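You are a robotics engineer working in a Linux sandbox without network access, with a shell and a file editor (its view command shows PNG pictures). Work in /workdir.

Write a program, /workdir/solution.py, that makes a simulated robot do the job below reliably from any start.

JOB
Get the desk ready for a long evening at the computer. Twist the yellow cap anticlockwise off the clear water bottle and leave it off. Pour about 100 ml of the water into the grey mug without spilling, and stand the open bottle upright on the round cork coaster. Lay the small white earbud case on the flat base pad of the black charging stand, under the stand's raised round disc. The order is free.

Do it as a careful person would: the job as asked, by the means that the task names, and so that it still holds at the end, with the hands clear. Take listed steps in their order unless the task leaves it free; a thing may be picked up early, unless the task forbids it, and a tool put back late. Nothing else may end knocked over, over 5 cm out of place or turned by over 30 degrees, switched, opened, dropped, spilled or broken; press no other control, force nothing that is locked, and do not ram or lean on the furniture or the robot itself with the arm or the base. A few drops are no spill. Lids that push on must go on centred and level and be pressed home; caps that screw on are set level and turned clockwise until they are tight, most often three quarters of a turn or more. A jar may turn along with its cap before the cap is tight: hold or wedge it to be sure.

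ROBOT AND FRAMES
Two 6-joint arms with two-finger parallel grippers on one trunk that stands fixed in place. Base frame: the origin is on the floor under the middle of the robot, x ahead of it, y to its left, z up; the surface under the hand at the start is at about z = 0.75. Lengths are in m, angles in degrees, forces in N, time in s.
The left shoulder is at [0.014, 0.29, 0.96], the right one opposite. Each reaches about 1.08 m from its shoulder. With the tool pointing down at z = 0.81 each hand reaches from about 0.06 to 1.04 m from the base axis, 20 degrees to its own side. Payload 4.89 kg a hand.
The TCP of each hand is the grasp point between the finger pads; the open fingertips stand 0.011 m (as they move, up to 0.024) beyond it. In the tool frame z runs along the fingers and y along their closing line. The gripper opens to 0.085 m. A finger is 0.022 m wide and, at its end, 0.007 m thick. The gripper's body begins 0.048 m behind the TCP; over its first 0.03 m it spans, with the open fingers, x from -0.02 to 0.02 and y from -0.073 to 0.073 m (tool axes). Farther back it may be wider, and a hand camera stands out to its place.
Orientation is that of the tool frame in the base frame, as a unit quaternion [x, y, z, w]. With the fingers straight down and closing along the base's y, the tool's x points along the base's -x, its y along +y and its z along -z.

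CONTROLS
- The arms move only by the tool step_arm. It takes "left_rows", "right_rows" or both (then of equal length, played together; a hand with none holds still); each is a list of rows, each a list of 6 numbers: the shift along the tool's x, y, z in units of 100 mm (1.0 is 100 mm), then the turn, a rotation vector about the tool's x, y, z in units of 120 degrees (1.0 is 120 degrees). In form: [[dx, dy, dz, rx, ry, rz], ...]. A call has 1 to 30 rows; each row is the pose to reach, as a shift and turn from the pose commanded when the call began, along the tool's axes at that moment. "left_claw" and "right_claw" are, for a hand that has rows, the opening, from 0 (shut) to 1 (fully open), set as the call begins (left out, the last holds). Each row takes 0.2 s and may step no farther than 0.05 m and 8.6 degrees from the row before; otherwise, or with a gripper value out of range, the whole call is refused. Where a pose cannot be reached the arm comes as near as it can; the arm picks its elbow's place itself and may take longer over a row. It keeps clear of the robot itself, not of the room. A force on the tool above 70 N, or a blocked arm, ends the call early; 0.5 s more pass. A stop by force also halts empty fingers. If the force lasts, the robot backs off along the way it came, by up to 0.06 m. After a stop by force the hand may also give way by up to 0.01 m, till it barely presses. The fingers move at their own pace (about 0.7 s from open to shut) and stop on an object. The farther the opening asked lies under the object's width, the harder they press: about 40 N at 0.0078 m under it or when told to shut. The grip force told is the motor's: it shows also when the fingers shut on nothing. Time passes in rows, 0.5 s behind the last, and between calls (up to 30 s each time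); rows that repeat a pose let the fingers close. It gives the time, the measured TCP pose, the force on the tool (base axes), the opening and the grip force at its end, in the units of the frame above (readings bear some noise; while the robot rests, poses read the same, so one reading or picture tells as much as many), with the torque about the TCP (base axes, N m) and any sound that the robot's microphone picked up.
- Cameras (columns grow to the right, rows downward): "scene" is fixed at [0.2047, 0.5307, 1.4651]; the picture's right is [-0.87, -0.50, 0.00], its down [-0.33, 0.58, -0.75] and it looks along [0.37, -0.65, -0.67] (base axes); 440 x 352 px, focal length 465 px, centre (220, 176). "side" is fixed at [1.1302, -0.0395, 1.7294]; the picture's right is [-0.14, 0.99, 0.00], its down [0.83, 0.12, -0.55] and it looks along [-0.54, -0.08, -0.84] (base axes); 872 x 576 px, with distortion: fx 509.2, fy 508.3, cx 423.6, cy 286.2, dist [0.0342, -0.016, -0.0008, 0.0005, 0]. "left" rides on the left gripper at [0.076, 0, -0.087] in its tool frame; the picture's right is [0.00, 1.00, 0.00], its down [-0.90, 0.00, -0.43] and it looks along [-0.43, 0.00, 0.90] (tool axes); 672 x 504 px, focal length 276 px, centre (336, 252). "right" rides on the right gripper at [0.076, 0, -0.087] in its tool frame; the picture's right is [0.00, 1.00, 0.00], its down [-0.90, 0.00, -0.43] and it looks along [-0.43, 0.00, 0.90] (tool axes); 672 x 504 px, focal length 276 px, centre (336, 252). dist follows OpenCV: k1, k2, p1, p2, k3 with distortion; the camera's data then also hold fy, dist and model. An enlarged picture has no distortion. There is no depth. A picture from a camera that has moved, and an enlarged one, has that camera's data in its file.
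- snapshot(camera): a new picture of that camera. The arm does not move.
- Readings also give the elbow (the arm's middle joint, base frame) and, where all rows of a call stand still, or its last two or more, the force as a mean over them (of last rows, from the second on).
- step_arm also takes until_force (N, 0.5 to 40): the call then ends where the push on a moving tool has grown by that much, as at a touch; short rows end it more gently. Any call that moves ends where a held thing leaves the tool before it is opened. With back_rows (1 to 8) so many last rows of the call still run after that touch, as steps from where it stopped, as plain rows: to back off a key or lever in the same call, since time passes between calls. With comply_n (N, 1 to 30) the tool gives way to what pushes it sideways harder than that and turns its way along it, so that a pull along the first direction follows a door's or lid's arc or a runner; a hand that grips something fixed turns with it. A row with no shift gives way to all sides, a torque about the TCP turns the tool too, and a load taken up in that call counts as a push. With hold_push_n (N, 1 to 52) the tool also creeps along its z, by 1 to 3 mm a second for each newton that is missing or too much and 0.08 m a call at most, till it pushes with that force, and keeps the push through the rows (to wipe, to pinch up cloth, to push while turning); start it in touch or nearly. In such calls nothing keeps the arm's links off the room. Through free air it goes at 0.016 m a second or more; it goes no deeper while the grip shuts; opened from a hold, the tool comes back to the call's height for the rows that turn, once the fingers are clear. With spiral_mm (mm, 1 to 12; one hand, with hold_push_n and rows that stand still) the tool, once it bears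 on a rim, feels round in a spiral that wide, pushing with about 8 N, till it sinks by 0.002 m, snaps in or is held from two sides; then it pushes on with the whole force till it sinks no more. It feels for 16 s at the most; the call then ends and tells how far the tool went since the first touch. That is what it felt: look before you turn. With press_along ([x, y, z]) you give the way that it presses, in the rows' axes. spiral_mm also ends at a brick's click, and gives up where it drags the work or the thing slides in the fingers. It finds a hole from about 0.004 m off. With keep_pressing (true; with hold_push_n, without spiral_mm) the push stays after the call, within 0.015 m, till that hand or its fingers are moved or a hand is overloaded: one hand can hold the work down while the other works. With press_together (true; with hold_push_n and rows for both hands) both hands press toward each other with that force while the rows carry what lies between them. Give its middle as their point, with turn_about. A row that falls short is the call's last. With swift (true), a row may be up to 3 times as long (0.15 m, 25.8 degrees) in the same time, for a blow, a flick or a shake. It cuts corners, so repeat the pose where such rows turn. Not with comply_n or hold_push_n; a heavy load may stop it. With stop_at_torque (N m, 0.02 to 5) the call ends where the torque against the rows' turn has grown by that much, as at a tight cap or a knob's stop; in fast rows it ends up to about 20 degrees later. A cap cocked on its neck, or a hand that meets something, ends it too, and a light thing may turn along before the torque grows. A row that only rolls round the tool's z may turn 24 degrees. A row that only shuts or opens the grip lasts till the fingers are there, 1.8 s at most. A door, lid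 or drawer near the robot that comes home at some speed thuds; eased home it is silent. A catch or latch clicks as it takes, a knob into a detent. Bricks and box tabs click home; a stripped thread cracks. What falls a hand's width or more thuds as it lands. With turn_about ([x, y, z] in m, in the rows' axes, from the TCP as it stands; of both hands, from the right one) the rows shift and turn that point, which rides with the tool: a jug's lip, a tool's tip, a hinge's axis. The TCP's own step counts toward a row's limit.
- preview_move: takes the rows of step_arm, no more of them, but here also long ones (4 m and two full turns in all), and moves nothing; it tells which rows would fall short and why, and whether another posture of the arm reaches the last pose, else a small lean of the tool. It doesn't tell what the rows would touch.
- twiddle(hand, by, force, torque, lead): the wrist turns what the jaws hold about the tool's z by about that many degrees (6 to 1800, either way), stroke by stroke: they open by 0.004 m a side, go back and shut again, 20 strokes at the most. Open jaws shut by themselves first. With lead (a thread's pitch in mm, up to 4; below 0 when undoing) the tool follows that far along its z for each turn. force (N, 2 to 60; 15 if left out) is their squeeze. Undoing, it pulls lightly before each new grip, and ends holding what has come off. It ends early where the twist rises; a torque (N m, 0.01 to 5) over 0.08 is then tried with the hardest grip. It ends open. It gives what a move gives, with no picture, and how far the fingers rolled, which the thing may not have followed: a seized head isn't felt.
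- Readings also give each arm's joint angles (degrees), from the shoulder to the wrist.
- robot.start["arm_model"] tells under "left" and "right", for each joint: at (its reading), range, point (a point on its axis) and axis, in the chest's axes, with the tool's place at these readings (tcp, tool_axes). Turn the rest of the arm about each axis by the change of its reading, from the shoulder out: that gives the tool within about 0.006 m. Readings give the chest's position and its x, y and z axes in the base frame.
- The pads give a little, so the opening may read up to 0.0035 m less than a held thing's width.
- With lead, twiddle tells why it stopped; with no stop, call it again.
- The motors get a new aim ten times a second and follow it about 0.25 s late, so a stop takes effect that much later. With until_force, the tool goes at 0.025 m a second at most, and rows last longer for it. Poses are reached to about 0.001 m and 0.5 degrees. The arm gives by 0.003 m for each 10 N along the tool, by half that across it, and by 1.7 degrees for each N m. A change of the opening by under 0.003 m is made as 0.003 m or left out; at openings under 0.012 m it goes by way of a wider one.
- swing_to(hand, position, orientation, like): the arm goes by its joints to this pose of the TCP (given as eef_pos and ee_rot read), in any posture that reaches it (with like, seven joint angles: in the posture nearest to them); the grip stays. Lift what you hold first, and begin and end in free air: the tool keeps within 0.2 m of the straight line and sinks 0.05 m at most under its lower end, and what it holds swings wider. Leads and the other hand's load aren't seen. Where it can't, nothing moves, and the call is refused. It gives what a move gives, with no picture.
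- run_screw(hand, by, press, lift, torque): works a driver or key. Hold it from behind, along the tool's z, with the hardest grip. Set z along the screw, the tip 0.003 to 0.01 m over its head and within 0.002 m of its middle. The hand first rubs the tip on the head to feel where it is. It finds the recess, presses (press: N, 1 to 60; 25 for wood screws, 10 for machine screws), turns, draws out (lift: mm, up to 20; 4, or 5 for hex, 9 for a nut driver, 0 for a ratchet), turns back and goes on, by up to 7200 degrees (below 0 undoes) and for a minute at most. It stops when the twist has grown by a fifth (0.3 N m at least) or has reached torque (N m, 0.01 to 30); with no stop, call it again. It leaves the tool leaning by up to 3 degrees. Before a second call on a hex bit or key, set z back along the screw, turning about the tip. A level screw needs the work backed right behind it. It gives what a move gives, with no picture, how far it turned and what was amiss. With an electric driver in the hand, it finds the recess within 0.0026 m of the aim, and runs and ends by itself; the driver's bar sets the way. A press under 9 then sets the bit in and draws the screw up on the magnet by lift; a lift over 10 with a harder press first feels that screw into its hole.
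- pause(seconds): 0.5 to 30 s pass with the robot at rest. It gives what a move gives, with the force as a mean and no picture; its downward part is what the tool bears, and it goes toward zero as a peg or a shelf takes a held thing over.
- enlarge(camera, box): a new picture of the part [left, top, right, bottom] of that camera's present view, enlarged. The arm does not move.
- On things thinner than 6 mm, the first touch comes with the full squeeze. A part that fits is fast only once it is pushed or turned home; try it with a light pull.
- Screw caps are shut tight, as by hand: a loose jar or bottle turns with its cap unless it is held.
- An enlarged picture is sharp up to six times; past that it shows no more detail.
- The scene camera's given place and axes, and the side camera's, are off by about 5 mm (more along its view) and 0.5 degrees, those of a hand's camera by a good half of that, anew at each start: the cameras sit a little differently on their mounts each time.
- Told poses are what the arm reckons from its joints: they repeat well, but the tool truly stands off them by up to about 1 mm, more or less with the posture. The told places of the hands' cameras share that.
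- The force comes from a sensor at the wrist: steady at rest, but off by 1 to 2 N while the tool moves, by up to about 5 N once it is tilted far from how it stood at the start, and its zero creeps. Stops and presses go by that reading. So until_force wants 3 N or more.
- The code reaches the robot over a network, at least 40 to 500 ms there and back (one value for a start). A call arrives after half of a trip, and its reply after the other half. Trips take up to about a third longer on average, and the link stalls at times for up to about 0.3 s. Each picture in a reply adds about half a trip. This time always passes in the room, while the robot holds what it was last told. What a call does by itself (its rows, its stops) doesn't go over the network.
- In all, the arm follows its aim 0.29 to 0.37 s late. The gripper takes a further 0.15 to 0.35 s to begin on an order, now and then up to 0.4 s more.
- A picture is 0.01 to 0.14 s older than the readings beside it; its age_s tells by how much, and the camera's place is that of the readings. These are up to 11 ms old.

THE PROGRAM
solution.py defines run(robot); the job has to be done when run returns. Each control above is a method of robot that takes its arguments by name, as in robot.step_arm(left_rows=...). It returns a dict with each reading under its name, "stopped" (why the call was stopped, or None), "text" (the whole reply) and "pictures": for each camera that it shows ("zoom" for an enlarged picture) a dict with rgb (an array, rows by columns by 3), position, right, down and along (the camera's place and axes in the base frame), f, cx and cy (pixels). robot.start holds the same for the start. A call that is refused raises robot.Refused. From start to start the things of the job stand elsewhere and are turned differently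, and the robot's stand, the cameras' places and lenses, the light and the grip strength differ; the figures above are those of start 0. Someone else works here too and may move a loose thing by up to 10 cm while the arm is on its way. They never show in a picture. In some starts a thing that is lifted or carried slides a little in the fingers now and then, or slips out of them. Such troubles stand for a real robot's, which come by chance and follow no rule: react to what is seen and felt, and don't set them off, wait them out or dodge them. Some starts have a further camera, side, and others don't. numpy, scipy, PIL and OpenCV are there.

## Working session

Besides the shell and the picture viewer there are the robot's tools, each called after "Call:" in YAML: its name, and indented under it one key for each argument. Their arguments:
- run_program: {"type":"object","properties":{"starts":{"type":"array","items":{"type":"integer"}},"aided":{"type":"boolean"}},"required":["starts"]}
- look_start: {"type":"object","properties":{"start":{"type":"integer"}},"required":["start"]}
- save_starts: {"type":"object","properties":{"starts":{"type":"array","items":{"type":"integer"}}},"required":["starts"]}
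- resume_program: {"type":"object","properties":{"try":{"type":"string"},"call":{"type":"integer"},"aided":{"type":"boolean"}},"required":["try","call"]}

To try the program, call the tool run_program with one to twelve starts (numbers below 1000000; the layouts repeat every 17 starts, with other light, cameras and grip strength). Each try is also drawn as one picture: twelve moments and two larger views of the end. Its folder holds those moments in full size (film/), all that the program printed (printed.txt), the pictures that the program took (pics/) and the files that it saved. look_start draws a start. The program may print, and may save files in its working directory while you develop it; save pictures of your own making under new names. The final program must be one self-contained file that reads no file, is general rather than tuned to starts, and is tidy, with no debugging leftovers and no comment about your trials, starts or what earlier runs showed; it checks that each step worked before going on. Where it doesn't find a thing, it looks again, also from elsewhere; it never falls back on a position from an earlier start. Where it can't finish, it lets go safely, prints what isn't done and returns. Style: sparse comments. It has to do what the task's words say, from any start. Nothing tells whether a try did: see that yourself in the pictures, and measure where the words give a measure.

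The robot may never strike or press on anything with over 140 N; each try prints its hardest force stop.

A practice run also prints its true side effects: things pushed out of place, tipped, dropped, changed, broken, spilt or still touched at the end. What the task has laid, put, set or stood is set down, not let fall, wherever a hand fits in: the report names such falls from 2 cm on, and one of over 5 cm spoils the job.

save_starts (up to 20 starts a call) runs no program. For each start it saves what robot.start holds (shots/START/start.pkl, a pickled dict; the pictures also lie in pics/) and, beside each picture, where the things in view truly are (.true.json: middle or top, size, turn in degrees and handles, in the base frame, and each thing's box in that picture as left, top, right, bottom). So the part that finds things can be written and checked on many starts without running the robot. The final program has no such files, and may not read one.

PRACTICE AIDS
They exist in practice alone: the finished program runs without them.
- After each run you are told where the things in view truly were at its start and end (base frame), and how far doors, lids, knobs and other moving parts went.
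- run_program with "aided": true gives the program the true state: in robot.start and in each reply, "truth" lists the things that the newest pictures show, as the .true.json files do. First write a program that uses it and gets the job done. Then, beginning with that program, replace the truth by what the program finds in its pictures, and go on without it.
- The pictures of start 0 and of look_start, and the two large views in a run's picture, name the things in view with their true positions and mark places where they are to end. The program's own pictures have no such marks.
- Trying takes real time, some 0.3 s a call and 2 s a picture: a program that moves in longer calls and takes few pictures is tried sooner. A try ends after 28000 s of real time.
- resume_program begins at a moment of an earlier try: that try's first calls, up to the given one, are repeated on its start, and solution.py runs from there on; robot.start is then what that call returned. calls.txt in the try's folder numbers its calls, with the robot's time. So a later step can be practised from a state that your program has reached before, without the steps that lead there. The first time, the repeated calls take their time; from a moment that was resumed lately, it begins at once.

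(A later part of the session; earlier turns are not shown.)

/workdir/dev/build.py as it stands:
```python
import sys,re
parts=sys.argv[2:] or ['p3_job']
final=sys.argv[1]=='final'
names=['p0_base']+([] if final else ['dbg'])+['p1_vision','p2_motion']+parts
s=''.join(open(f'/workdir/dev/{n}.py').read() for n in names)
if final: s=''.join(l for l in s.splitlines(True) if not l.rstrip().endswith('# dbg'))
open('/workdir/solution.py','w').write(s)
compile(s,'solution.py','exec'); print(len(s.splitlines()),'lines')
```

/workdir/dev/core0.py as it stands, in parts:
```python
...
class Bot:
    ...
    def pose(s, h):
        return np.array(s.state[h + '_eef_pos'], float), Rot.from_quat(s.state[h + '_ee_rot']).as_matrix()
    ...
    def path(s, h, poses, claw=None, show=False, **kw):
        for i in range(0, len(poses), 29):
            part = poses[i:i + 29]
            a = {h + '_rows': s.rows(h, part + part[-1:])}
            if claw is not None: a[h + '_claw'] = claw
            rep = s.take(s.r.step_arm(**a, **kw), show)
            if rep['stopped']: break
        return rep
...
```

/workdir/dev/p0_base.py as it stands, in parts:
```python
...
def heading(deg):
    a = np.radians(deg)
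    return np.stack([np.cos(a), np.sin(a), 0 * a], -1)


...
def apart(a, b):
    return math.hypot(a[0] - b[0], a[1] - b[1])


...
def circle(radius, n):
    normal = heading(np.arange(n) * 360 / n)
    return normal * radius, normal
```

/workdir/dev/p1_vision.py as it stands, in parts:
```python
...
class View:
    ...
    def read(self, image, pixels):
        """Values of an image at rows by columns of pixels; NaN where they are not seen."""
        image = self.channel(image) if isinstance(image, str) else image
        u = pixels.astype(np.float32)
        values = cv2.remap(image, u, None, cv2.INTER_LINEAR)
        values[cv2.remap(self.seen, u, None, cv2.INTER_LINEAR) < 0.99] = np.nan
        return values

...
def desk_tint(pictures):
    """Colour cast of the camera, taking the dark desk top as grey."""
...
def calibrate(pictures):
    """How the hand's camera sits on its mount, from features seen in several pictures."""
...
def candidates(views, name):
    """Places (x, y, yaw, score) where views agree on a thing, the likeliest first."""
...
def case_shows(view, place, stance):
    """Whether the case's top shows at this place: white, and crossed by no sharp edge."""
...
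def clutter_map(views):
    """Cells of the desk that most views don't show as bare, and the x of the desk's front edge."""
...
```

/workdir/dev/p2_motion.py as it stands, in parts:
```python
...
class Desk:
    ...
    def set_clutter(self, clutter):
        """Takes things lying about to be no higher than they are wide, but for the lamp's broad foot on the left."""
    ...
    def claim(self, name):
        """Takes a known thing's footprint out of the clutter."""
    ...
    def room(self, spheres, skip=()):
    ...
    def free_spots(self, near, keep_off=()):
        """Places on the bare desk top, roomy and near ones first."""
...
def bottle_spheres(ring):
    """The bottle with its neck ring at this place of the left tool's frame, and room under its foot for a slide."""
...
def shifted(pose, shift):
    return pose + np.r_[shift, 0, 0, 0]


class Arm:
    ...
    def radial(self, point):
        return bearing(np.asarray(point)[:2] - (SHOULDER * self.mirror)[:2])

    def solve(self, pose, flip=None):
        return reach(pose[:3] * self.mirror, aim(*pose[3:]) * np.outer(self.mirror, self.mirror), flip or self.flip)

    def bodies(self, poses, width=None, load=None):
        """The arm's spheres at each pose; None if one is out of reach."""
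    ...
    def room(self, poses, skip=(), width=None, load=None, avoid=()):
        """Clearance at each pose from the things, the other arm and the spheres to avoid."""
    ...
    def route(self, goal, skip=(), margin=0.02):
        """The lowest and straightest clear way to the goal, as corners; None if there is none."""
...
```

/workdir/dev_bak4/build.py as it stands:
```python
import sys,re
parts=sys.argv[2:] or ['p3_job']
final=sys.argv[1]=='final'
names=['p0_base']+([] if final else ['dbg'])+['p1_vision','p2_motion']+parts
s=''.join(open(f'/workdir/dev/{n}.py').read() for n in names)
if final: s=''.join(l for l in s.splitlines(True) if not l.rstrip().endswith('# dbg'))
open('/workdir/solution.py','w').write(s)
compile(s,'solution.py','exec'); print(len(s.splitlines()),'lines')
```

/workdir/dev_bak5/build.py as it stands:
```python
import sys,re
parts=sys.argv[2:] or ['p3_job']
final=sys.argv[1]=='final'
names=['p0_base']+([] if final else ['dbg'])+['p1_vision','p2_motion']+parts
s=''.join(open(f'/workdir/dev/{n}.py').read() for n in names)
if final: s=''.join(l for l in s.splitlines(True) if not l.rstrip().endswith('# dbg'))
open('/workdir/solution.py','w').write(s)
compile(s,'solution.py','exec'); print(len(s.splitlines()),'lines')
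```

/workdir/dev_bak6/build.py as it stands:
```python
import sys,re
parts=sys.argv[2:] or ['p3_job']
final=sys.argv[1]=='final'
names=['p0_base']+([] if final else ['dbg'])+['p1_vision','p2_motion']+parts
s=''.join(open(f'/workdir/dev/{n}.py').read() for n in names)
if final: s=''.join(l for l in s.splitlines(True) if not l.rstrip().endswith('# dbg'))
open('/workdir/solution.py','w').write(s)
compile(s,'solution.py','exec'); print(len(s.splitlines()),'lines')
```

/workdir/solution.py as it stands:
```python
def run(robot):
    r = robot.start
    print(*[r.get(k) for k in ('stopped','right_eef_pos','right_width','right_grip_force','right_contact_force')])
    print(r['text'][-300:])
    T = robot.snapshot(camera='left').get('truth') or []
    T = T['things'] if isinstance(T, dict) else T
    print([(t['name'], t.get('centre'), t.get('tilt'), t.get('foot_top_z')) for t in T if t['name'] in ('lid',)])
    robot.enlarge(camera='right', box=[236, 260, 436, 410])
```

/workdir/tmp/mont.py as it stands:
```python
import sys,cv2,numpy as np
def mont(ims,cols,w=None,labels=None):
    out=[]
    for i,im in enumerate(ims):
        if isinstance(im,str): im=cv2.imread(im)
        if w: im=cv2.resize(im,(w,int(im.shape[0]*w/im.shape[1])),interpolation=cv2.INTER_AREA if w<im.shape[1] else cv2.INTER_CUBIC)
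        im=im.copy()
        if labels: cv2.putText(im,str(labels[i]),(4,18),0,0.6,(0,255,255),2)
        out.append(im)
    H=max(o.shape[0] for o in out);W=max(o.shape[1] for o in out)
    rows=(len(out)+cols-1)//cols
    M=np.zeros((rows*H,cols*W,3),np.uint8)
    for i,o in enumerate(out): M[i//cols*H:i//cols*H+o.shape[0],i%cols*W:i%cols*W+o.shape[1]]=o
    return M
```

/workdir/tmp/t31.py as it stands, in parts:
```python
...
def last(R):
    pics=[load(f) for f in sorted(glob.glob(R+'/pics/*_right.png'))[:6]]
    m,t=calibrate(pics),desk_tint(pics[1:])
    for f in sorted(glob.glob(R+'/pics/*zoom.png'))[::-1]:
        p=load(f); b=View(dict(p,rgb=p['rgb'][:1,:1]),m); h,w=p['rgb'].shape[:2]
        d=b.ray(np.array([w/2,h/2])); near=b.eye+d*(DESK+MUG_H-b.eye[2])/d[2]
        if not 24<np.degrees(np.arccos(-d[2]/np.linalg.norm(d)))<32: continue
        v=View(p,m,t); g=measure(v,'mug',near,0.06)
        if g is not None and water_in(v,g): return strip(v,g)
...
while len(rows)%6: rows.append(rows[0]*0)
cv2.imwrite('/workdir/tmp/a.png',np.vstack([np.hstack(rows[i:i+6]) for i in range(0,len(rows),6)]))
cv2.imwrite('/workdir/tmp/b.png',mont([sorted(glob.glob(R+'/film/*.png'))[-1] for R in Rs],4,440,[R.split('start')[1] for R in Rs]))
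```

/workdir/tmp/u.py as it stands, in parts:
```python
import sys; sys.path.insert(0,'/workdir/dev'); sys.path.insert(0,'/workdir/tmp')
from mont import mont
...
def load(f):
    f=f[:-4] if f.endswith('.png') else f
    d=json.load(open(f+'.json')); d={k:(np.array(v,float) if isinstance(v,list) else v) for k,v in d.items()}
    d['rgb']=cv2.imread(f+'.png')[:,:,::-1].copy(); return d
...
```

```bash
cd /workdir && python3 dev/build.py final && cat > tmp/t34.py <<'E'
import sys,warnings,glob,pickle; sys.path.insert(0,'/workdir/tmp'); warnings.simplefilter('ignore')
from u import load
exec(open('/workdir/solution.py').read())
R='/workdir/runs/048_start137'
pics=[load(f) for f in sorted(glob.glob(R+'/pics/*_right.png'))[:6]]
m,t=calibrate(pics),desk_tint(pics[1:]); V=[View(p,m,t) for p in pics[1:]]; c,fr=clutter_map(V)
class Rb:
    Refused=Exception; start=pickle.load(open('/workdir/shots/1/start.pkl','rb'))
job=Job(Rb()); d=job.desk; d.set_clutter(c); d.front=fr
for n in ('bottle','mug','coaster','case'): d.places[n]=candidates(V,n)[0][:3]; d.claim(n)
d.places['stand']=np.array([0.997,-0.074,11]); d.claim('stand'); d.places['bottle']=np.array([0.634,-0.092,0]); d.places['mug']=np.r_[(np.array([0.612,-0.293,0])-0.019*heading(54))[:2],0]; d.handle=54
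l,r=job.left,job.right
l.flip=-1; l.pose=np.array([0.6343,-0.0923,0.84,-32.4+2,0,0]); l.width=0.06; l.load=bottle_spheres(RING_HELD)
for y in range(-100,70):
    s=l.solve(np.r_[l.pose[:3],y,0,0])
    if s is not None and abs(s[0][0]-32.4)<0.3: print('left yaw',y,s[0].round(1)); best=y
l.pose[3]=min((y for y in range(-100,70,5) if l.solve(np.r_[l.pose[:3],y,0,0]) is not None),key=lambda y: np.abs(l.solve(np.r_[l.pose[:3],y,0,0])[0][:3]-[32.4,44.3,101.5]).sum()); print(l.pose)
r.pose=np.array([0.6349,-0.092,1.0126,169.5,90,180]); r.position=r.pose[:3]; r.width=0.0313; r.load=CAP_LOAD
print('front',fr,'start room',r.room([r.pose]),r.room([r.pose],('arm',)))
S=d.free_spots(r.position,KEEP_OFF); print(len(S))
im=np.dstack([d.clutter*120]*3).astype(np.uint8); im=cv2.resize(im,None,fx=3,fy=3,interpolation=0)
px=lambda p:(int((p[1]-MAP_AREA[2])/MAP_STEP*3),int((p[0]-MAP_AREA[0])/MAP_STEP*3))
first=None
for k,p in enumerate(S):
    end=np.r_[at(p,CAP_GRIP_H),r.radial(p),90,180]
    a=r.room([end],('top',),r.width+0.02,NO_LOAD)[0]>0.015; b=a and r.route(shifted(end,0.035*UP)) is not None
    if b and first is None: first=k; print('first good',k,p)
    cv2.circle(im,px(p),5 if k<120 else 2,(0,255,0) if b else (0,255,255) if a else (0,0,255),-1)
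for n,p in d.places.items(): cv2.putText(im,n,px(p),0,0.5,(255,255,255))
for s in l.bodies([l.pose])[0]: cv2.circle(im,px(s),int(s[3]/MAP_STEP*3),(255,100,0))
cv2.imwrite('/workdir/tmp/a.png',im)
E
python3 tmp/t34.py
```

```text
1548 lines
left yaw -30 [ 32.5  44.3 101.4  55.7 -92.5   0. ]
[  0.6343  -0.0923   0.84   -30.       0.       0.    ]
front 0.47200000000000014 start room [0.00260483] [0.0136]
381
first good 103 [ 0.84 -0.06  0.75]
```

View /workdir/tmp/a.png

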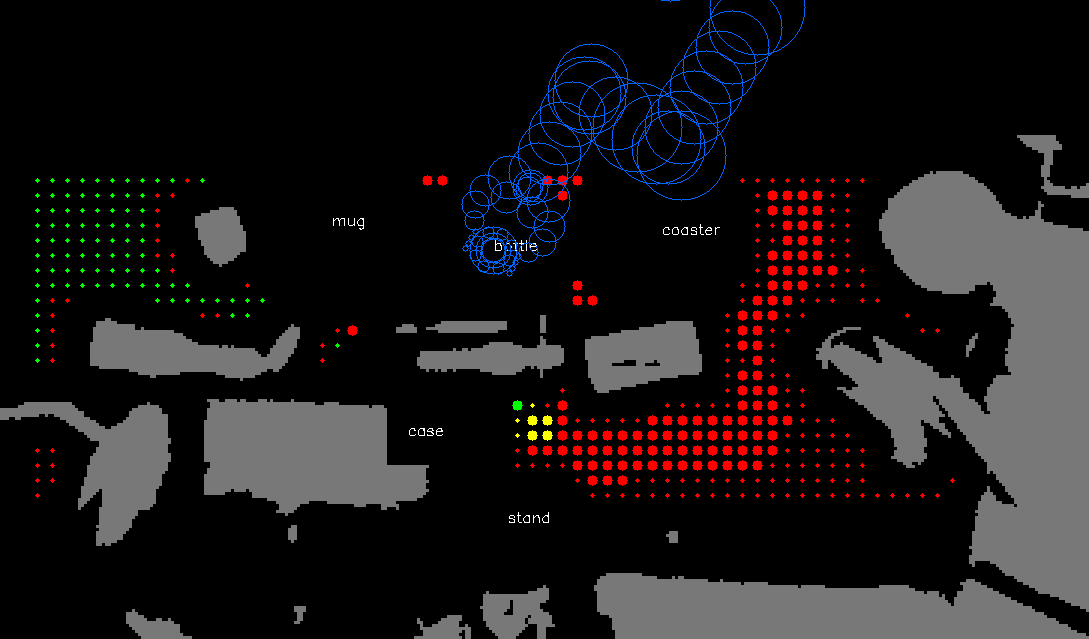

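```bash
cd /workdir && cat > tmp/t35.py <<'E'
import sys,warnings,glob,pickle,os,json; sys.path.insert(0,'/workdir/tmp'); warnings.simplefilter('ignore')
from u import load
exec(open('/workdir/solution.py').read())
def layout(n):
    T={}
    for s in (n,n+17):
      for f in glob.glob(f'/workdir/shots/{s}/pics/*.true.json'):
        d=json.load(open(f)); d=d['things'] if isinstance(d,dict) else d
        for t in d: T[t['name']+('_top' if 'top' in t else '')]=t
    m=T['mug']
    return dict(bottle=np.r_[T['water bottle']['centre'][:2],0],mug=np.r_[(np.array(m['centre'])-0.019*heading(m['yaw']))[:2],0],coaster=np.r_[T['coaster_top']['top'][:2],0],case=np.r_[T['earbud case']['centre'][:2],0])
def views(R):
    pics=[load(f) for f in sorted(glob.glob(R+'/pics/*_right.png'))[:6]]
    c=R+'/cal2.pkl'
    if not os.path.exists(c): pickle.dump((calibrate(pics),desk_tint(pics[1:])),open(c,'wb'))
    m,t=pickle.load(open(c,'rb')); return [View(p,m,t) for p in pics[1:]]
RUNS=[R for k in ('023','024','029','048') for R in sorted(glob.glob(f'/workdir/runs/{k}_start*'))]
if __name__=='__main__':
  for R in RUNS[int(sys.argv[1])::2]:
    n=int(R.split('start')[1]); L=layout(n%17); V=views(R); s=f'{n} L{n%17}'
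    for name in L:
        C=candidates(V,name); k=[apart(c,L[name])<0.035 for c in C]
        if not k or not k[0] or name=='case':
            s+=f' | {name} '+' '.join(f"{'*' if ok else ''}{c[3]:.1f}"+(f"/{sum(bool(case_shows(v,c,'case')) for v in V)}" if name=='case' else '') for c,ok in list(zip(C,k))[:4])
    print(s,flush=True)
E
(timeout 570 python3 tmp/t35.py 0 > tmp/o0.txt 2>&1 & timeout 570 python3 tmp/t35.py 1 > tmp/o1.txt 2>&1; wait); sort -n tmp/o0.txt tmp/o1.txt
```

```text
89 L4 | case *4.8/5 1.6/0 1.2/0 0.6/1
90 L5 | case *5.2/5 1.8/0 1.2/0 0.6/1
91 L6 | case *5.3/5 2.1/0 0.6/0 0.6/1
92 L7 | case *5.0/5 2.0/0 1.2/0 0.6/1
93 L8 | case *2.7/3 1.6/1 0.5/0 0.5/1
95 L10 | case *4.4/5 1.9/0 1.1/0 0.6/0
96 L11 | case *5.0/5 1.9/0 1.4/0 0.8/0
97 L12 | case *4.4/5 2.6/0 1.3/0 0.5/1
98 L13 | case *3.7/5 2.2/1 0.5/0 0.5/0
99 L14 | case 2.5/0 *2.2/3 1.3/0 0.5/1
100 L15 | case *2.8/3 1.7/0 0.6/0 0.5/1
101 L16 | case *5.3/5 2.6/0 1.3/0 0.6/0
102 L0 | case *4.5/5 1.7/0 1.1/0 0.6/1
103 L1 | case *2.1/3 1.4/0 0.4/0
104 L2 | case *5.0/5 2.8/2 0.6/0 0.6/1
105 L3 | case *5.2/5 1.9/0 0.6/0 0.6/1
106 L4 | case *3.4/5 2.4/1 1.2/0 0.5/0
107 L5 | case *4.4/5 1.5/0 1.0/0 0.5/1
108 L6 | case *5.4/5 2.1/0 0.7/0 0.7/0
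109 L7 | case *4.6/5 1.7/0 0.7/0 0.5/1
110 L8 | case *2.9/3 1.8/0 1.1/0 0.6/1
111 L9 | case *4.2/5 1.7/0 1.2/0 0.6/1
112 L10 | case *4.3/5 2.7/0 1.3/0 0.5/1
113 L11 | case *4.3/5 2.5/0 1.8/0 0.7/0
114 L12 | case *5.0/5 1.8/1 0.6/0 0.6/1
115 L13 | case *4.5/5 1.9/0 1.2/0 0.6/1
116 L14 | case *3.0/3 1.8/0 1.1/0 0.6/1
117 L15 | case *2.9/3 1.7/0 0.6/0 0.6/1
118 L16 | case *5.0/5 1.7/0 1.2/0 0.5/1
119 L0 | case *4.1/5 2.6/0 1.4/0 0.5/1
120 L1 | case *2.6/3 2.4/0 1.2/0 0.5/0
121 L2 | case *4.4/5 2.8/0 1.3/0 0.5/1
122 L3 | case *5.2/5 1.9/0 1.2/0 0.6/1
123 L4 | case *4.7/5 1.7/0 1.2/0 0.6/1
124 L5 | case *5.1/5 1.7/0 1.2/0 0.6/1
125 L6 | case *4.2/5 2.4/1 0.7/0 0.6/0
126 L7 | case *4.4/5 2.4/0 0.7/0 0.7/0
127 L8 | case *2.9/3 2.4/0 1.2/0 0.6/1
128 L9 | case *3.4/3 2.3/0 1.2/0 0.5/1
129 L10 | case 2.7/0 *2.3/5 1.4/0 1.1/2
130 L11 | case *4.8/5 1.7/1 1.1/0 0.7/0
131 L12 | case *4.4/5 2.7/0 1.3/0 0.6/1
132 L13 | case *3.1/5 2.5/0 1.1/0 0.6/0
133 L14 | case *3.2/3 1.5/0 0.6/1 0.5/1
134 L15 | case *2.8/3 1.7/1 0.6/0 0.5/1
135 L16 | case *5.1/5 1.7/1 0.6/0 0.5/1
136 L0 | case *4.8/5 1.8/1 1.1/0 0.6/1
137 L1 | case 2.3/1 *2.1/3 1.1/0 0.6/0
```

```bash
cd /workdir && wc -l dev/*.py solution.py && cat dev/p3_job.py
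```

```text
     8 dev/build.py
   143 dev/core0.py
     6 dev/dbg.py
    20 dev/e1.py
    34 dev/e10.py
    14 dev/e11.py
    16 dev/e12.py
    24 dev/e13.py
     6 dev/e13d.py
    10 dev/e14.py
    42 dev/e15.py
    28 dev/e16.py
    26 dev/e17.py
    33 dev/e2.py
    35 dev/e3.py
    35 dev/e4.py
    28 dev/e5.py
    24 dev/e6.py
    26 dev/e7.py
     7 dev/e8.py
    25 dev/e9.py
    88 dev/p0_base.py
   448 dev/p1_vision.py
   280 dev/p2_motion.py
   762 dev/p3_job.py
    25 dev/st.py
  1548 solution.py
  3741 total


# ---------------------------------------------------------------- looking

RIGHT_REST = np.array([0.45, -0.42, 1.2, 0, 90, 180])
# Before and after the left wrist is turned over.
LEFT_REST = {1: np.array([0.33, 0.42, 1.25, -180, 90, 0]), -1: np.array([0.52, 0.38, 1.29, -10, 0, 0])}
SURVEY = [(0.52, -0.42, 1.2, -15), (0.72, -0.22, 1.15, 10), (0.68, -0.12, 1.18, 120), (0.56, 0.13, 1.17, 25),
          (0.52, -0.14, 1.2, 0)]
# height looked at, distance, half the width in view, and slants of the view to try
SIGHTS = {'bottle': (CAP_TOP, 0.22, 0.05, (8, 20, 35, 48)), 'mug': (MUG_H, 0.29, 0.085, (10, 20, 30)),
          'coaster': (0, 0.38, 0.085, (10, 25, 35, 45, 52)), 'case': (CASE_H, 0.34, 0.07, (8, 18, 30)),
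          'stand': (0.06, 0.4, 0.1, (42, 48))}


class Eye:
    """The right hand's camera."""

    def __init__(self, robot, desk, arm):
        self.robot, self.desk, self.arm = robot, desk, arm
        self.mount = self.tint = None
        self.views, self.last, self.look, self.capped = [], None, None, True

    def snapshot(self):
        return self.robot.snapshot(camera='right')['pictures']['right']

    def survey(self):
        pictures = []
        wobble = np.random.uniform(-1, 1, 4) * [0.03, 0.05, 0.02, 15] * bool(self.views)
        for x, y, z, yaw in SURVEY + wobble:
            pose = np.array([x, y, z, yaw, 90, 180])
            if self.arm.route(pose) is not None:
                self.arm.travel(pose, step=0.045)
                pictures.append(self.snapshot())
        if not pictures:
            raise Stuck('the desk could not be looked over')
        if self.mount is None:
            self.mount, self.tint = calibrate(pictures + [self.robot.start['pictures']['right']]), desk_tint(pictures)
            log('mount', self.mount, self.tint)  # dbg
        self.views = [View(p, self.mount, self.tint) for p in pictures]

    def zoom(self, point, half):
        """An enlarged view round a point; None if the point is out of the picture."""
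        x, y, z = (point - self.arm.position - self.arm.axes @ EYE) @ self.arm.axes @ EYE_AXES
        middle = np.array([x, y]) / max(z, 0.01) * FOCAL + np.array(FRAME) / 2
        if (middle < 10).any() or (middle > np.array(FRAME) - 10).any():
            return None
        size = np.array([4 / 3, 1]) * half * FOCAL / z
        box = np.r_[np.maximum(middle - size, 0), np.minimum(middle + size, FRAME)]
        picture = self.robot.enlarge(camera='right', box=[int(v) for v in box])['pictures']['zoom']
        self.last = View(picture, self.mount, self.tint)
        return self.last

    def viewpoint(self, name, near, slants=None, towards=None, avoid=()):
        """A pose within reach from which the camera has a free view of a place; None if there is none."""
        height, distance, half, usual = SIGHTS[name]
        point, arm = at(near, height), self.arm
        radial = arm.radial(point)
        towards = radial if towards is None else towards
        blockers = [b for b in (*avoid, arm.other.bodies([arm.other.pose])) if b is not None]
        for farther, slant, turn in product((1, 1.25, 1.55), slants or usual, (0, 25, -25, 50, -50, 80, -80)):
            yaw, dip = radial + wrap(towards + turn - radial), min(90, 130 - slant)
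            eye = point - farther * distance * aim(yaw, 90 - slant)[:, 2]
            pose = np.r_[eye - aim(yaw, dip, 180) @ EYE, yaw, dip, 180]
            sight = np.c_[np.linspace(eye, point, 12), np.linspace(0, 0.4 * half, 12)][:-3]
            free = min(self.desk.room(sight, (name, 'top', 'clutter', 'coaster')).min(),
                       *(between(sight, b).min() for b in blockers), 1)
            if free > 0 and arm.room([pose], avoid=avoid)[0] > 0.03 and arm.route(pose) is not None:
                return pose
        return None

    def go(self, name, near, slants=None, avoid=()):
        pose = self.viewpoint(name, near, slants, avoid=avoid)
        if pose is not None:
            self.arm.travel(pose, step=0.045)
        return pose is not None

    def looks(self, name):
        """The forms in which a thing may show."""
        forms = {'bottle': ('bottle' if self.capped else 'neck',), 'case': STANCES, 'stand': ('puck',)}
        return forms.get(name, (name,))

    def glance(self, name, near):
        """Measures a thing from where the camera is."""
        height, _, half, _ = SIGHTS[name]
        view = self.zoom(at(near, height), half)
        if view is not None and name == 'bottle':
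            view.eye = view.eye - self.desk.ground(near) * UP
        for look in () if view is None else self.looks(name):
            place = measure_stand(view, near) if name == 'stand' else measure(view, look, near, half)
            if place is not None:
                log('glance', name, near[:2], place, look)  # dbg
                self.look = look
                return place
        log('glance', name, near[:2], None)  # dbg
        return None

    def guesses(self, name):
        near = self.desk.places.get(name)
        if near is not None:
            yield near, None
            view = View(self.snapshot(), self.mount, self.tint)
            yield from ((place[1:], None) for look in self.looks(name) for place in spot(view, look, near)[:2])
            yield near, (25, 35, 45)
        for fresh in (near is not None, True):
            if fresh:
                self.survey()
            ranked = zip_longest(*(candidates(self.views, look)[:3] for look in self.looks(name)))
            yield from ((place, None) for places in ranked for place in places if place is not None)

    def find(self, name):
        """Looks closely at a thing, searching farther afield when it isn't where it was."""
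        for guess, slants in self.guesses(name):
            for _ in range(2):
                if not self.go(name, guess, slants):
                    break
                guess, before = self.glance(name, guess), guess
                if guess is None:
                    break
                if apart(guess, before) < (0.06 if name == 'stand' else 0.025):
                    self.desk.places[name] = guess
                    if name == 'mug':
                        self.desk.handle = handle_bearing([self.last], guess)
                    return guess
        self.desk.places.pop(name, None)
        raise Stuck(f'the {name} was not found')


# ---------------------------------------------------------------- the job

WANTED_ML, ENOUGH_ML = 100, 88
GRIP_H, BOTTLE_GRIP, CARRY_H, MOST_SLIDE = 0.09, 0.061, 0.045, 0.024
RING_HELD = np.array([RING_H - GRIP_H, 0, 0])
CAP_GRIP_H, CASE_GRIP_H, CASE_DIP = CAP_H + 0.013, 0.0245, 50
CASE_LOAD = np.array([(0, y, 0.013, 0.018) for y in (-0.012, 0.012)])
# A case that has slid may hang open from its lid.
SAGGING_LOAD = np.vstack([CASE_LOAD + k * np.array([0.014, 0, 0.016, 0]) for k in range(3)])
CAP_LOAD = np.array([(0, 0, 0.016, 0.017)])
KEEP_OFF = (('bottle', 0.08), ('mug', 0.1), ('coaster', 0.09), ('case', 0.11))
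# What the bottle can hold at a tilt, and where its lip then goes: over the rim, and short of the mug's middle.
HOLDS_TILT, HOLDS_ML = zip((66, 464), (70, 449), (74, 424), (78, 379), (82, 304), (90, 126), (94, 51), (98, 10),
                           (104, 0))
LIP_TILT, LIP_OVER, LIP_SHORT = zip((0, 0.17, 0.1), (25, 0.155, 0.045), (45, 0.11, 0.012), (60, 0.067, 0.009),
                                    (70, 0.042, 0.009), (80, 0.03, 0.009), (90, 0.024, 0.009), (104, 0.022, 0.009))
ALL_TILTS = range(0, 105, 8)


def pour_poses(pouring, ring, tilts):
    mug, yaw, side, lift = pouring
    lip = ring + unit(ring) * (BOTTLE_H - RING_H) + [0, side * NECK_R, 0]
    poses = []
    for tilt in tilts:
        over = np.interp(tilt, LIP_TILT, LIP_OVER) + lift * np.interp(tilt, [0, 16, 25, 70], [0, 1, 1, 0])
        place = at(mug, MUG_H + over) - np.interp(tilt, LIP_TILT, LIP_SHORT) * side * heading(yaw - 90)
        poses.append(np.r_[place - aim(yaw, 0, side * tilt) @ lip, yaw, 0, side * tilt])
    return poses


def side_approach(place, height, yaw):
    """The left hand's way to a bottle: above and behind it, behind it, round it."""
    grasp = np.r_[at(place, height + GRIP_H), yaw, 0, 0]
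    behind = shifted(grasp, 0.02 * UP - 0.042 * heading(yaw))
    return [shifted(behind, 0.16 * UP), behind, grasp]


class Job:
    def __init__(self, robot):
        self.robot, self.desk = robot, Desk()
        self.left, self.right = Arm(robot, self.desk, 'left'), Arm(robot, self.desk, 'right')
        self.left.other, self.right.other = self.right, self.left
        self.eye = Eye(robot, self.desk, self.right)
        self.troubles = (Stuck, robot.Refused)
        self.poured = self.steepest = 0.0
        self.pouring = self.ring = self.aimed = None

    def look_round(self):
        desk, eye, arm = self.desk, self.eye, self.left
        arm.move(np.r_[arm.pose[:2], LEFT_REST[1][2:]], 0.04)
        arm.travel(LEFT_REST[1], step=0.045)
        eye.survey()
        clutter, desk.front = clutter_map(eye.views)
        desk.set_clutter(clutter)
        for name in ('bottle', 'mug', 'coaster', 'case'):
            for place in candidates(eye.views, name)[:1]:
                desk.places[name] = place[:3]
                desk.claim(name)
        log('survey', desk.front, desk.places)  # dbg
        for name in ('stand', 'coaster'):
            with suppress(Stuck):
                self.find(name)

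    def find(self, name):
        first = name not in self.desk.places
        place = self.eye.find(name)
        if first or name == 'case':
            self.desk.claim(name)
        return place

    def rest_right(self):
        self.right.travel(RIGHT_REST, step=0.045)

    def put_down(self, pose, name):
        """Lowers what the right hand holds from just over the pose till it touches, and opens."""
        arm = self.right
        arm.feel(shifted(pose, -0.008 * UP))
        log('put', name, arm.position - pose[:3], arm.force, arm.width)  # dbg
        self.let_go(name)

    def let_go(self, name):
        arm = self.right
        arm.move(shifted(arm.pose, 0.0005 * UP))
        arm.grip(arm.width + 0.02)
        arm.load = NO_LOAD
        self.desk.places[name] = np.r_[arm.pose[:2], arm.pose[3] + 90]

    def put_aside(self, name, height, dip):
        """Lays what the right hand holds on a free spot of the desk."""
        arm = self.right
        for place in self.desk.free_spots(arm.position, KEEP_OFF)[:120]:
            end = np.r_[at(place, height), arm.radial(place), dip, 180]
            above = shifted(end, 0.035 * UP)
            if arm.room([end], ('top',), arm.width + 0.02, NO_LOAD)[0] > 0.015 and arm.route(above) is not None:
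                arm.travel(above)
                self.put_down(end, name)
                return arm.move(shifted(end, 0.1 * UP))
        raise Stuck(f'there is no free spot for the {name}')

    # The water

    def best_side(self, place, height):
        """The roomiest way for the left hand to a bottle standing at the place."""
        arm, options = self.left, []
        for yaw in range(-100, 70, 5):
            stages = side_approach(place, height, yaw)
            poses = [stages[0]] + line(stages, 0.045) + ([self.hover(stages[-1])] if len(arm.load) else [])
            room = arm.room(poses, ('bottle', 'arm'), OPEN, NO_LOAD).min()
            options.append((min(room, 0.03) - 1e-4 * abs(yaw - arm.radial(place) - 10), room, stages))
        _, room, stages = max(options, key=lambda option: option[0])
        log('side', room, stages[-1])  # dbg
        if room < 0.003:
            raise Stuck('the left hand has no room there')
        return stages

    def turn_left_wrist_over(self):
        """With the wrist turned over, a level hand can work close to the desk."""
        arm = self.left
        for height in (1.3, 1.25, 1.34):
            if arm.flip > 0:
                arm.travel(np.array([0.36, 0.06, height, -110, 0, 0]), step=0.045)
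                with suppress(self.robot.Refused):
                    arm.swing(np.array([0.526, 0.06, height, -70, 0, 0]), -1)
        if arm.flip > 0:
            raise Stuck('the left wrist could not be turned over')

    def holds_bottle(self):
        return len(self.left.load) > 0 and abs(self.left.width - BOTTLE_GRIP) < 0.006

    def slide(self):
        return RING_HELD[0] - np.linalg.norm(self.ring)

    def hover(self, end):
        """The pose above this one that holds the bottle upright, even if it has turned in the fingers."""
        dip = np.clip(-bearing(self.ring[::2]), -2, 25)
        return np.r_[end[:3] + (CARRY_H + self.slide()) * UP, end[3], dip, 0]

    def take_bottle(self):
        arm, eye = self.left, self.eye
        for _ in range(4):
            bottle = self.find('bottle')
            self.rest_right()
            self.turn_left_wrist_over()
            stages = self.best_side(bottle, self.desk.ground(bottle))
            arm.grip(OPEN)
            arm.travel(stages[0])
            watched = eye.go('bottle', bottle, (20, 30, 40, 48), [arm.bodies([stages[0]] + line(stages, 0.045))])
            for k, stage in enumerate(stages):
                if k == 1:
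                    arm.move(stage)
                elif k == 2 and arm.feel(stage, 5, 0.005):
                    break
                seen = eye.glance('bottle', bottle) if watched else bottle
                if seen is None or apart(seen, bottle) > 0.008:
                    break
            else:
                if abs(arm.grip(0) - BOTTLE_GRIP) < 0.006:
                    self.ring, arm.load = RING_HELD, bottle_spheres(RING_HELD)
                    return
                arm.grip(OPEN)
            arm.follow(line([arm.pose] + stages[:k][::-1]))
            self.rest_right()
            arm.travel(LEFT_REST[-1])
        raise Stuck('the bottle could not be gripped')

    def twist_cap_off(self, bottle):
        arm = self.right
        height = self.desk.ground(bottle) + CAP_TOP - CAP_H + CAP_GRIP_H
        pose = np.r_[at(bottle, height), arm.radial(bottle) - 60, 90, 180]
        if arm.solve(shifted(pose, 0.05 * UP + 0.01 * heading(arm.radial(bottle)))) is None:
            self.rest_right()
            self.stand_aside(at(bottle) - 0.2 * heading(arm.radial(bottle)))
            raise Stuck('the cap was out of reach')
        arm.grip(0.052)
        arm.travel(shifted(pose, 0.05 * UP))
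        if not arm.feel(pose, 6, 0.005):
            for _ in range(3):
                reply = arm.note(self.robot.twiddle(hand='right', by=-900, force=30, torque=2, lead=-3))
< truncated lines 336-451 >
...ILT[-1]:
                tilt, steady = self.next_tilt(), self.aim_lip()
                if steady:
                    self.tilt(tilt, 2)
                    arm.rest(3)
            self.tilt(0, 5)
            if (self.read_mug(mug) and self.poured > ENOUGH_ML) or not steady:
                return
        raise Stuck(f'the mug holds about {self.poured:.0f} ml')

    def stand_bottle(self):
        coaster = self.desk.places['coaster'] if 'coaster' in self.desk.places else self.find('coaster')
        for _ in range(4):
            end = self.best_side(coaster, COASTER_H)[-1]
            self.rest_right()
            self.carry(self.hover(end))
            coaster = self.find('coaster')
            if apart(coaster, end) < 0.006:
                self.rest_right()
                return self.lower_bottle(end)
        raise Stuck('the coaster was not under the bottle')

    def stand_aside(self, near):
        """Stands the bottle on a free spot of the desk."""
        self.lift_bottle()
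        for place in self.desk.free_spots(near)[::4]:
            try:
                end = self.best_side(place, 0)[-1]
            except Stuck:
                continue
            if self.left.route(self.hover(end), margin=0.012) is not None:
                self.carry(self.hover(end))
                return self.lower_bottle(end)
        raise Stuck('there is no free spot for the bottle')

    def lower_bottle(self, end):
        self.left.feel(np.r_[end[:3] - 0.012 * UP, self.left.pose[3:]])
        log('stood', self.left.position - end[:3], self.left.force)  # dbg
        self.release_bottle()

    def release_bottle(self):
        arm = self.left
        arm.grip(OPEN)
        arm.load = NO_LOAD
        self.desk.places['bottle'] = np.r_[arm.pose[:2], 0]
        above, behind, _ = side_approach(arm.pose, arm.pose[2] - DESK - GRIP_H, arm.pose[3])
        arm.move(behind, 0.01)
        arm.move(above)
        arm.travel(LEFT_REST[-1])

    def bottle_on_coaster(self):
        bottle, coaster = self.find('bottle'), self.find('coaster')
        log('bottle on coaster', bottle, coaster)  # dbg
        return apart(bottle, coaster) < 0.014

    def serve_water(self):
        for tries_left in (3, 2, 1, 0):
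            if not self.holds_bottle():
                if self.poured > ENOUGH_ML and self.bottle_on_coaster():
                    return
                if not tries_left:
                    raise Stuck('the bottle kept sliding or did not stay on the coaster')
                self.find('mug')
                self.take_bottle()
            if self.poured <= ENOUGH_ML:
                if 'bottle' in self.desk.places:
                    self.uncap()
                self.pour()
            if self.poured > ENOUGH_ML:
                self.stand_bottle()
            else:
                self.rest_right()
                self.stand_aside(self.left.position)

    # The earbud case

    def case_grasp(self, case, dip, sides):
        """The roomiest grasp as (room, pose, opening); sides are turns from closing along the case's length."""
        arm, options = self.right, []
        for side in sides:
            turn = wrap(case[2] + 90 + side - arm.radial(case))
            opening = (CASE_W if side % 180 else CASE_L) + 0.016
            pose = np.r_[at(case, CASE_GRIP_H), arm.radial(case) + turn, dip, 180]
            pose[:3] -= heading(pose[3]) * (0.003 if dip < 90 else 0)
            if abs(turn) < (150 if dip == 90 else 110):
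                room = arm.room(line([shifted(pose, 0.1 * UP), pose]), ('top', 'case'), opening, NO_LOAD).min()
                options.append((min(room, 0.02) - abs(turn) * 1e-5, pose, opening))
        return max(options, key=lambda option: option[0], default=(-1, None, None))

    def grasp_from_above(self, case, sides):
        room, pose, opening = self.case_grasp(case, 90, sides)
        log('upright grasp', room, pose, opening)  # dbg
        if room < -0.004:
            raise Stuck('there is no room for the fingers round the case')
        return pose, opening

    def case_still_there(self):
        case = self.desk.places['case']
        view = self.eye.zoom(at(case, CASE_H), 0.06)
        return view is not None and case_shows(view, case, self.eye.look)

    def pick_case(self, pose, opening):
        """True once the case is in the hand."""
        arm = self.right
        arm.grip(opening)
        arm.travel(shifted(pose, 0.1 * UP))
        if self.case_still_there():
            arm.move(shifted(pose, 0.035 * UP))
            if self.case_still_there() and (not arm.feel(pose, 6, 0.005) or arm.position[2] < pose[2] + 0.004):
                if abs(arm.grip(0) - (opening - 0.018)) < 0.005:
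                    arm.load = CASE_LOAD
                    log('case held', arm.width)  # dbg
                    arm.move(shifted(pose, 0.02 * UP), 0.01)
                    del self.desk.places['case']
                    return True
                log('case width', arm.width)  # dbg
                arm.grip(opening)
        log('case not picked')  # dbg
        arm.move(shifted(pose, 0.1 * UP))
        return False

    def move_case_clear(self, case):
        """Lifts the case from above to a spot where it can be taken aslant."""
        arm = self.right
        pose, opening = self.grasp_from_above(case, (0, 90, 180, 270))
        ends = []
        for point, turn in product(self.desk.free_spots(case)[:150:3], (0, 40, -40)):
            place = np.r_[point[:2], arm.radial(point) + turn + 90]
            end = np.r_[at(place, CASE_GRIP_H), pose[3] + wrap(place[2] - case[2], 180), 90, 180]
            room = min(self.case_grasp(place, CASE_DIP, (0, 180))[0], arm.room([end], ('top', 'case'), opening)[0])
            ends.append((min(room, 0.018) - 0.02 * apart(place, case), end))
        if not ends:
            raise Stuck('there is no free spot for the case')
        end = max(ends, key=lambda option: option[0])[1]
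        if self.pick_case(pose, opening):
            arm.travel(shifted(end, 0.025 * UP), margin=0.012, step=0.025)
            self.put_down(end, 'case')
            arm.move(shifted(end, 0.1 * UP))

    def case_on_pad(self):
        stand = self.find('stand')
        case = pale_body(self.eye.last, stand - [0.035, 0, 0], PAD_H + CASE_H / 2)
        log('on pad', case, stand)  # dbg
        return case is not None and apart(case, stand) < 0.015

    def way_to_pad(self):
        """The right hand's poses in front of the stand, over the pad and on it."""
        arm, stand, options = self.right, self.desk.places['stand'], []
        for turn in (0, 10, -10, 20, -20):
            ahead = heading(stand[2] + turn)
            end = np.r_[at(stand, PAD_H + CASE_GRIP_H) - 0.003 * ahead, stand[2] + turn, CASE_DIP, 180]
            way = [shifted(end, 0.04 * UP - 0.08 * ahead), shifted(end, 0.01 * UP), end]
            room = arm.room(way, ('stand',), OPEN).min()
            if room > 0.008 and arm.route(way[0], margin=0.012) is not None:
                options.append((min(room, 0.014) - 2e-4 * abs(turn), way))
        if not options:
            raise Stuck('there is no room in front of the stand')
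        return max(options, key=lambda option: option[0])[1]

    def tip_case_over(self, case):
        """Takes a case that stands on its edge from above and sets it down leaning, so that it settles lid up."""
        lid = lid_side(self.eye.last, case)
        pose, opening = self.grasp_from_above(case, (0, 180))
        if self.pick_case(pose, opening):
            self.put_aside('case', CASE_GRIP_H, 135 if abs(wrap(lid - pose[3])) > 90 else 45)

    def fold_case_down(self):
        """Sets the case on the desk. One that hangs open is folded shut by a stroke, forwards or backwards."""
        arm, spots = self.right, self.desk.free_spots(self.right.position, KEEP_OFF)
        arm.load = SAGGING_LOAD
        for place in sorted(spots, key=lambda place: apart(place, arm.position))[:300]:
            end = np.r_[at(place, CASE_GRIP_H), arm.radial(place), arm.pose[4], 180]
            above, ends = shifted(end, 0.06 * UP), [shifted(end, k * heading(end[3])) for k in (-0.03, 0.03)]
            if (arm.room(ends, ('top',), arm.width + 0.02, CASE_LOAD).min() > 0.008
                    and arm.route(above, margin=0.002) and self.eye.viewpoint('case', place) is not None):
                break
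        else:
            raise Stuck('there is no free spot for the case')
        arm.travel(above, margin=0.002)
        for stroke in np.outer([0, -1, 1], heading(end[3])):
            if stroke.any() and not arm.feel(shifted(arm.pose, 0.012 * stroke - 0.002 * UP)):
                arm.feel(shifted(arm.pose, 0.02 * (stroke - UP)))
            log('stroke', stroke, arm.position - end[:3], arm.force)  # dbg
            arm.feel(np.r_[arm.pose[:2], end[2] - 0.005, end[3:]], step=0.003)
            log('fold', end, arm.position - end[:3])  # dbg
            if arm.position[2] < end[2] + 0.025:
                break
        self.let_go('case')
        arm.move(shifted(arm.pose, 0.1 * UP))

    def pinch_case(self, case):
        """Pinches a case that stands open on its edges."""
        arm = self.right
        pose = shifted(self.grasp_from_above(case, (90, 270))[0], (CASE_W - CASE_GRIP_H) * UP)
        arm.grip(OPEN)
        arm.travel(shifted(pose, 0.05 * UP))
        if not arm.feel(pose, 6, 0.005):
            arm.grip(CASE_H - 0.002)
            log('pinched', arm.width)  # dbg
            arm.grip(0.06)
        arm.move(shifted(pose, 0.08 * UP))

    def press_lid(self, case):
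        """Presses lightly on the lid, giving way along its arc. True if the fingertips got as low as a shut lid."""
        arm = self.right
        above = np.r_[at(case, CASE_H + 0.065), arm.radial(case), 90, 180]
        way = line([above, shifted(above, -0.05 * UP)], 0.003)
        if arm.room(way, ('top', 'case'), 0.001).min() < 0.003:
            raise Stuck('there is no room over the case')
        arm.travel(above)
        arm.grip(0)
        with suppress(Stuck):
            arm.follow(way, until_force=10, comply_n=2)
        log('pressed', arm.position - at(case), arm.force)  # dbg
        shut = arm.position[2] < DESK + CASE_H + 0.029
        arm.move(above)
        arm.grip(OPEN)
        return shut

    def shut_case(self):
        """Makes sure that a case which has slid or slipped is shut."""
        for tries in range(3):
            case = self.desk.places['case']
            if not self.eye.go('case', case):
                return
            seen = self.eye.glance('case', case)
            middle = pale_body(self.eye.last, case, CASE_H, 21) if seen is None else seen
            log('open case', seen, middle, case)  # dbg
            if middle is None:
                return
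            case = self.desk.places['case'] = np.r_[middle[:2], case[2]]
            if seen is None and not tries:
                self.pinch_case(case)
            elif self.press_lid(case):
                return

    def take_case(self):
        """Ends with the case held aslant, lid up. One that lies on its lid is first stood on its edge."""
        for _ in range(8):
            case = self.find('case')
            room, pose, opening = self.case_grasp(case, CASE_DIP, (0, 180))
            log('slanted grasp', room, pose)  # dbg
            if self.eye.look == 'case on edge':
                self.tip_case_over(case)
            elif room < 0.005:
                self.move_case_clear(case)
            elif self.pick_case(pose, opening):
                if not lid_is_down(self.eye.last, at(case), case[2]):
                    return
                self.put_aside('case', CASE_GRIP_H, 135)
        raise Stuck('the case could not be picked up')

    def lay_case(self):
        arm = self.right
        self.find('mug')
        if self.case_on_pad():
            return
        self.take_case()
        before, over, end = self.way_to_pad()
        arm.travel(before, margin=0.012)
        foot = arm.position + 0.003 * heading(before[3]) - CASE_GRIP_H * UP
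        view = self.eye.zoom(foot + CASE_H / 2 * UP, 0.05)
        if view is None or lid_is_down(view, foot, before[3] + 90) is not False:
            raise Stuck('the case slid in the fingers')
        try:
            if arm.feel(over, 5, 0.005):
                raise Stuck('something is in the way of the pad')
            self.put_down(end, 'case')
            arm.move(over, 0.006)
        finally:
            arm.move(before, 0.012)
        arm.move(shifted(before, 0.07 * UP - 0.04 * heading(before[3])))
        if not self.case_on_pad():
            raise Stuck('the case is not on the pad')

    # When something goes wrong

    def free_right_hand(self):
        arm = self.right
        arm.rest(1)
        name = 'cap' if arm.load is CAP_LOAD else 'case' if len(arm.load) else None
        if name and arm.width < 0.01:
            self.desk.places[name] = np.r_[arm.position[:2], arm.pose[3] + 90]
            arm.load = NO_LOAD
            arm.move(shifted(arm.pose, 0.05 * UP))
        elif name == 'cap':
            self.put_aside('cap', CAP_GRIP_H, 90)
        elif name == 'case':
            self.fold_case_down()
        if name == 'case':
            self.recover(self.shut_case)
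        self.rest_right()
        arm.grip(OPEN)

    def steady_left_hand(self):
        if self.left.pose[5]:
            self.tilt(0, 5)
        if len(self.left.load) and not self.holds_bottle():
            self.release_bottle()

    def free_left_hand(self):
        if self.holds_bottle() and 'bottle' in self.desk.places:
            self.release_bottle()
        elif self.holds_bottle():
            self.stand_aside(self.left.position)

    def recover(self, *steps):
        for step in steps:
            with suppress(*self.troubles):
                step()

    def attempt(self, step):
        """Tries a step a few times; returns why it failed, or None."""
        reason = None
        for _ in range(6):
            try:
                return step()
            except self.troubles as trouble:
                log('trouble', trouble)  # dbg
                reason = str(trouble)
                self.recover(self.steady_left_hand, self.free_right_hand)
        self.recover(self.free_left_hand)
        return reason


def run(robot):
    job = Job(robot)
    reason = job.attempt(job.look_round)
    if reason:
        print('Nothing is done:', reason)
        return
    job.attempt(job.serve_water)
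    case = job.attempt(job.lay_case)
    # Once more, as the bottle or the coaster may have been moved meanwhile.
    water = job.attempt(job.serve_water)
    job.recover(job.free_right_hand)
    if water:
        print('Not done: opening the bottle, pouring and standing it on the coaster;', water)
    if case:
        print('Not done: laying the earbud case on the stand;', case)
    print(f'The mug holds about {job.poured:.0f} ml.')
```

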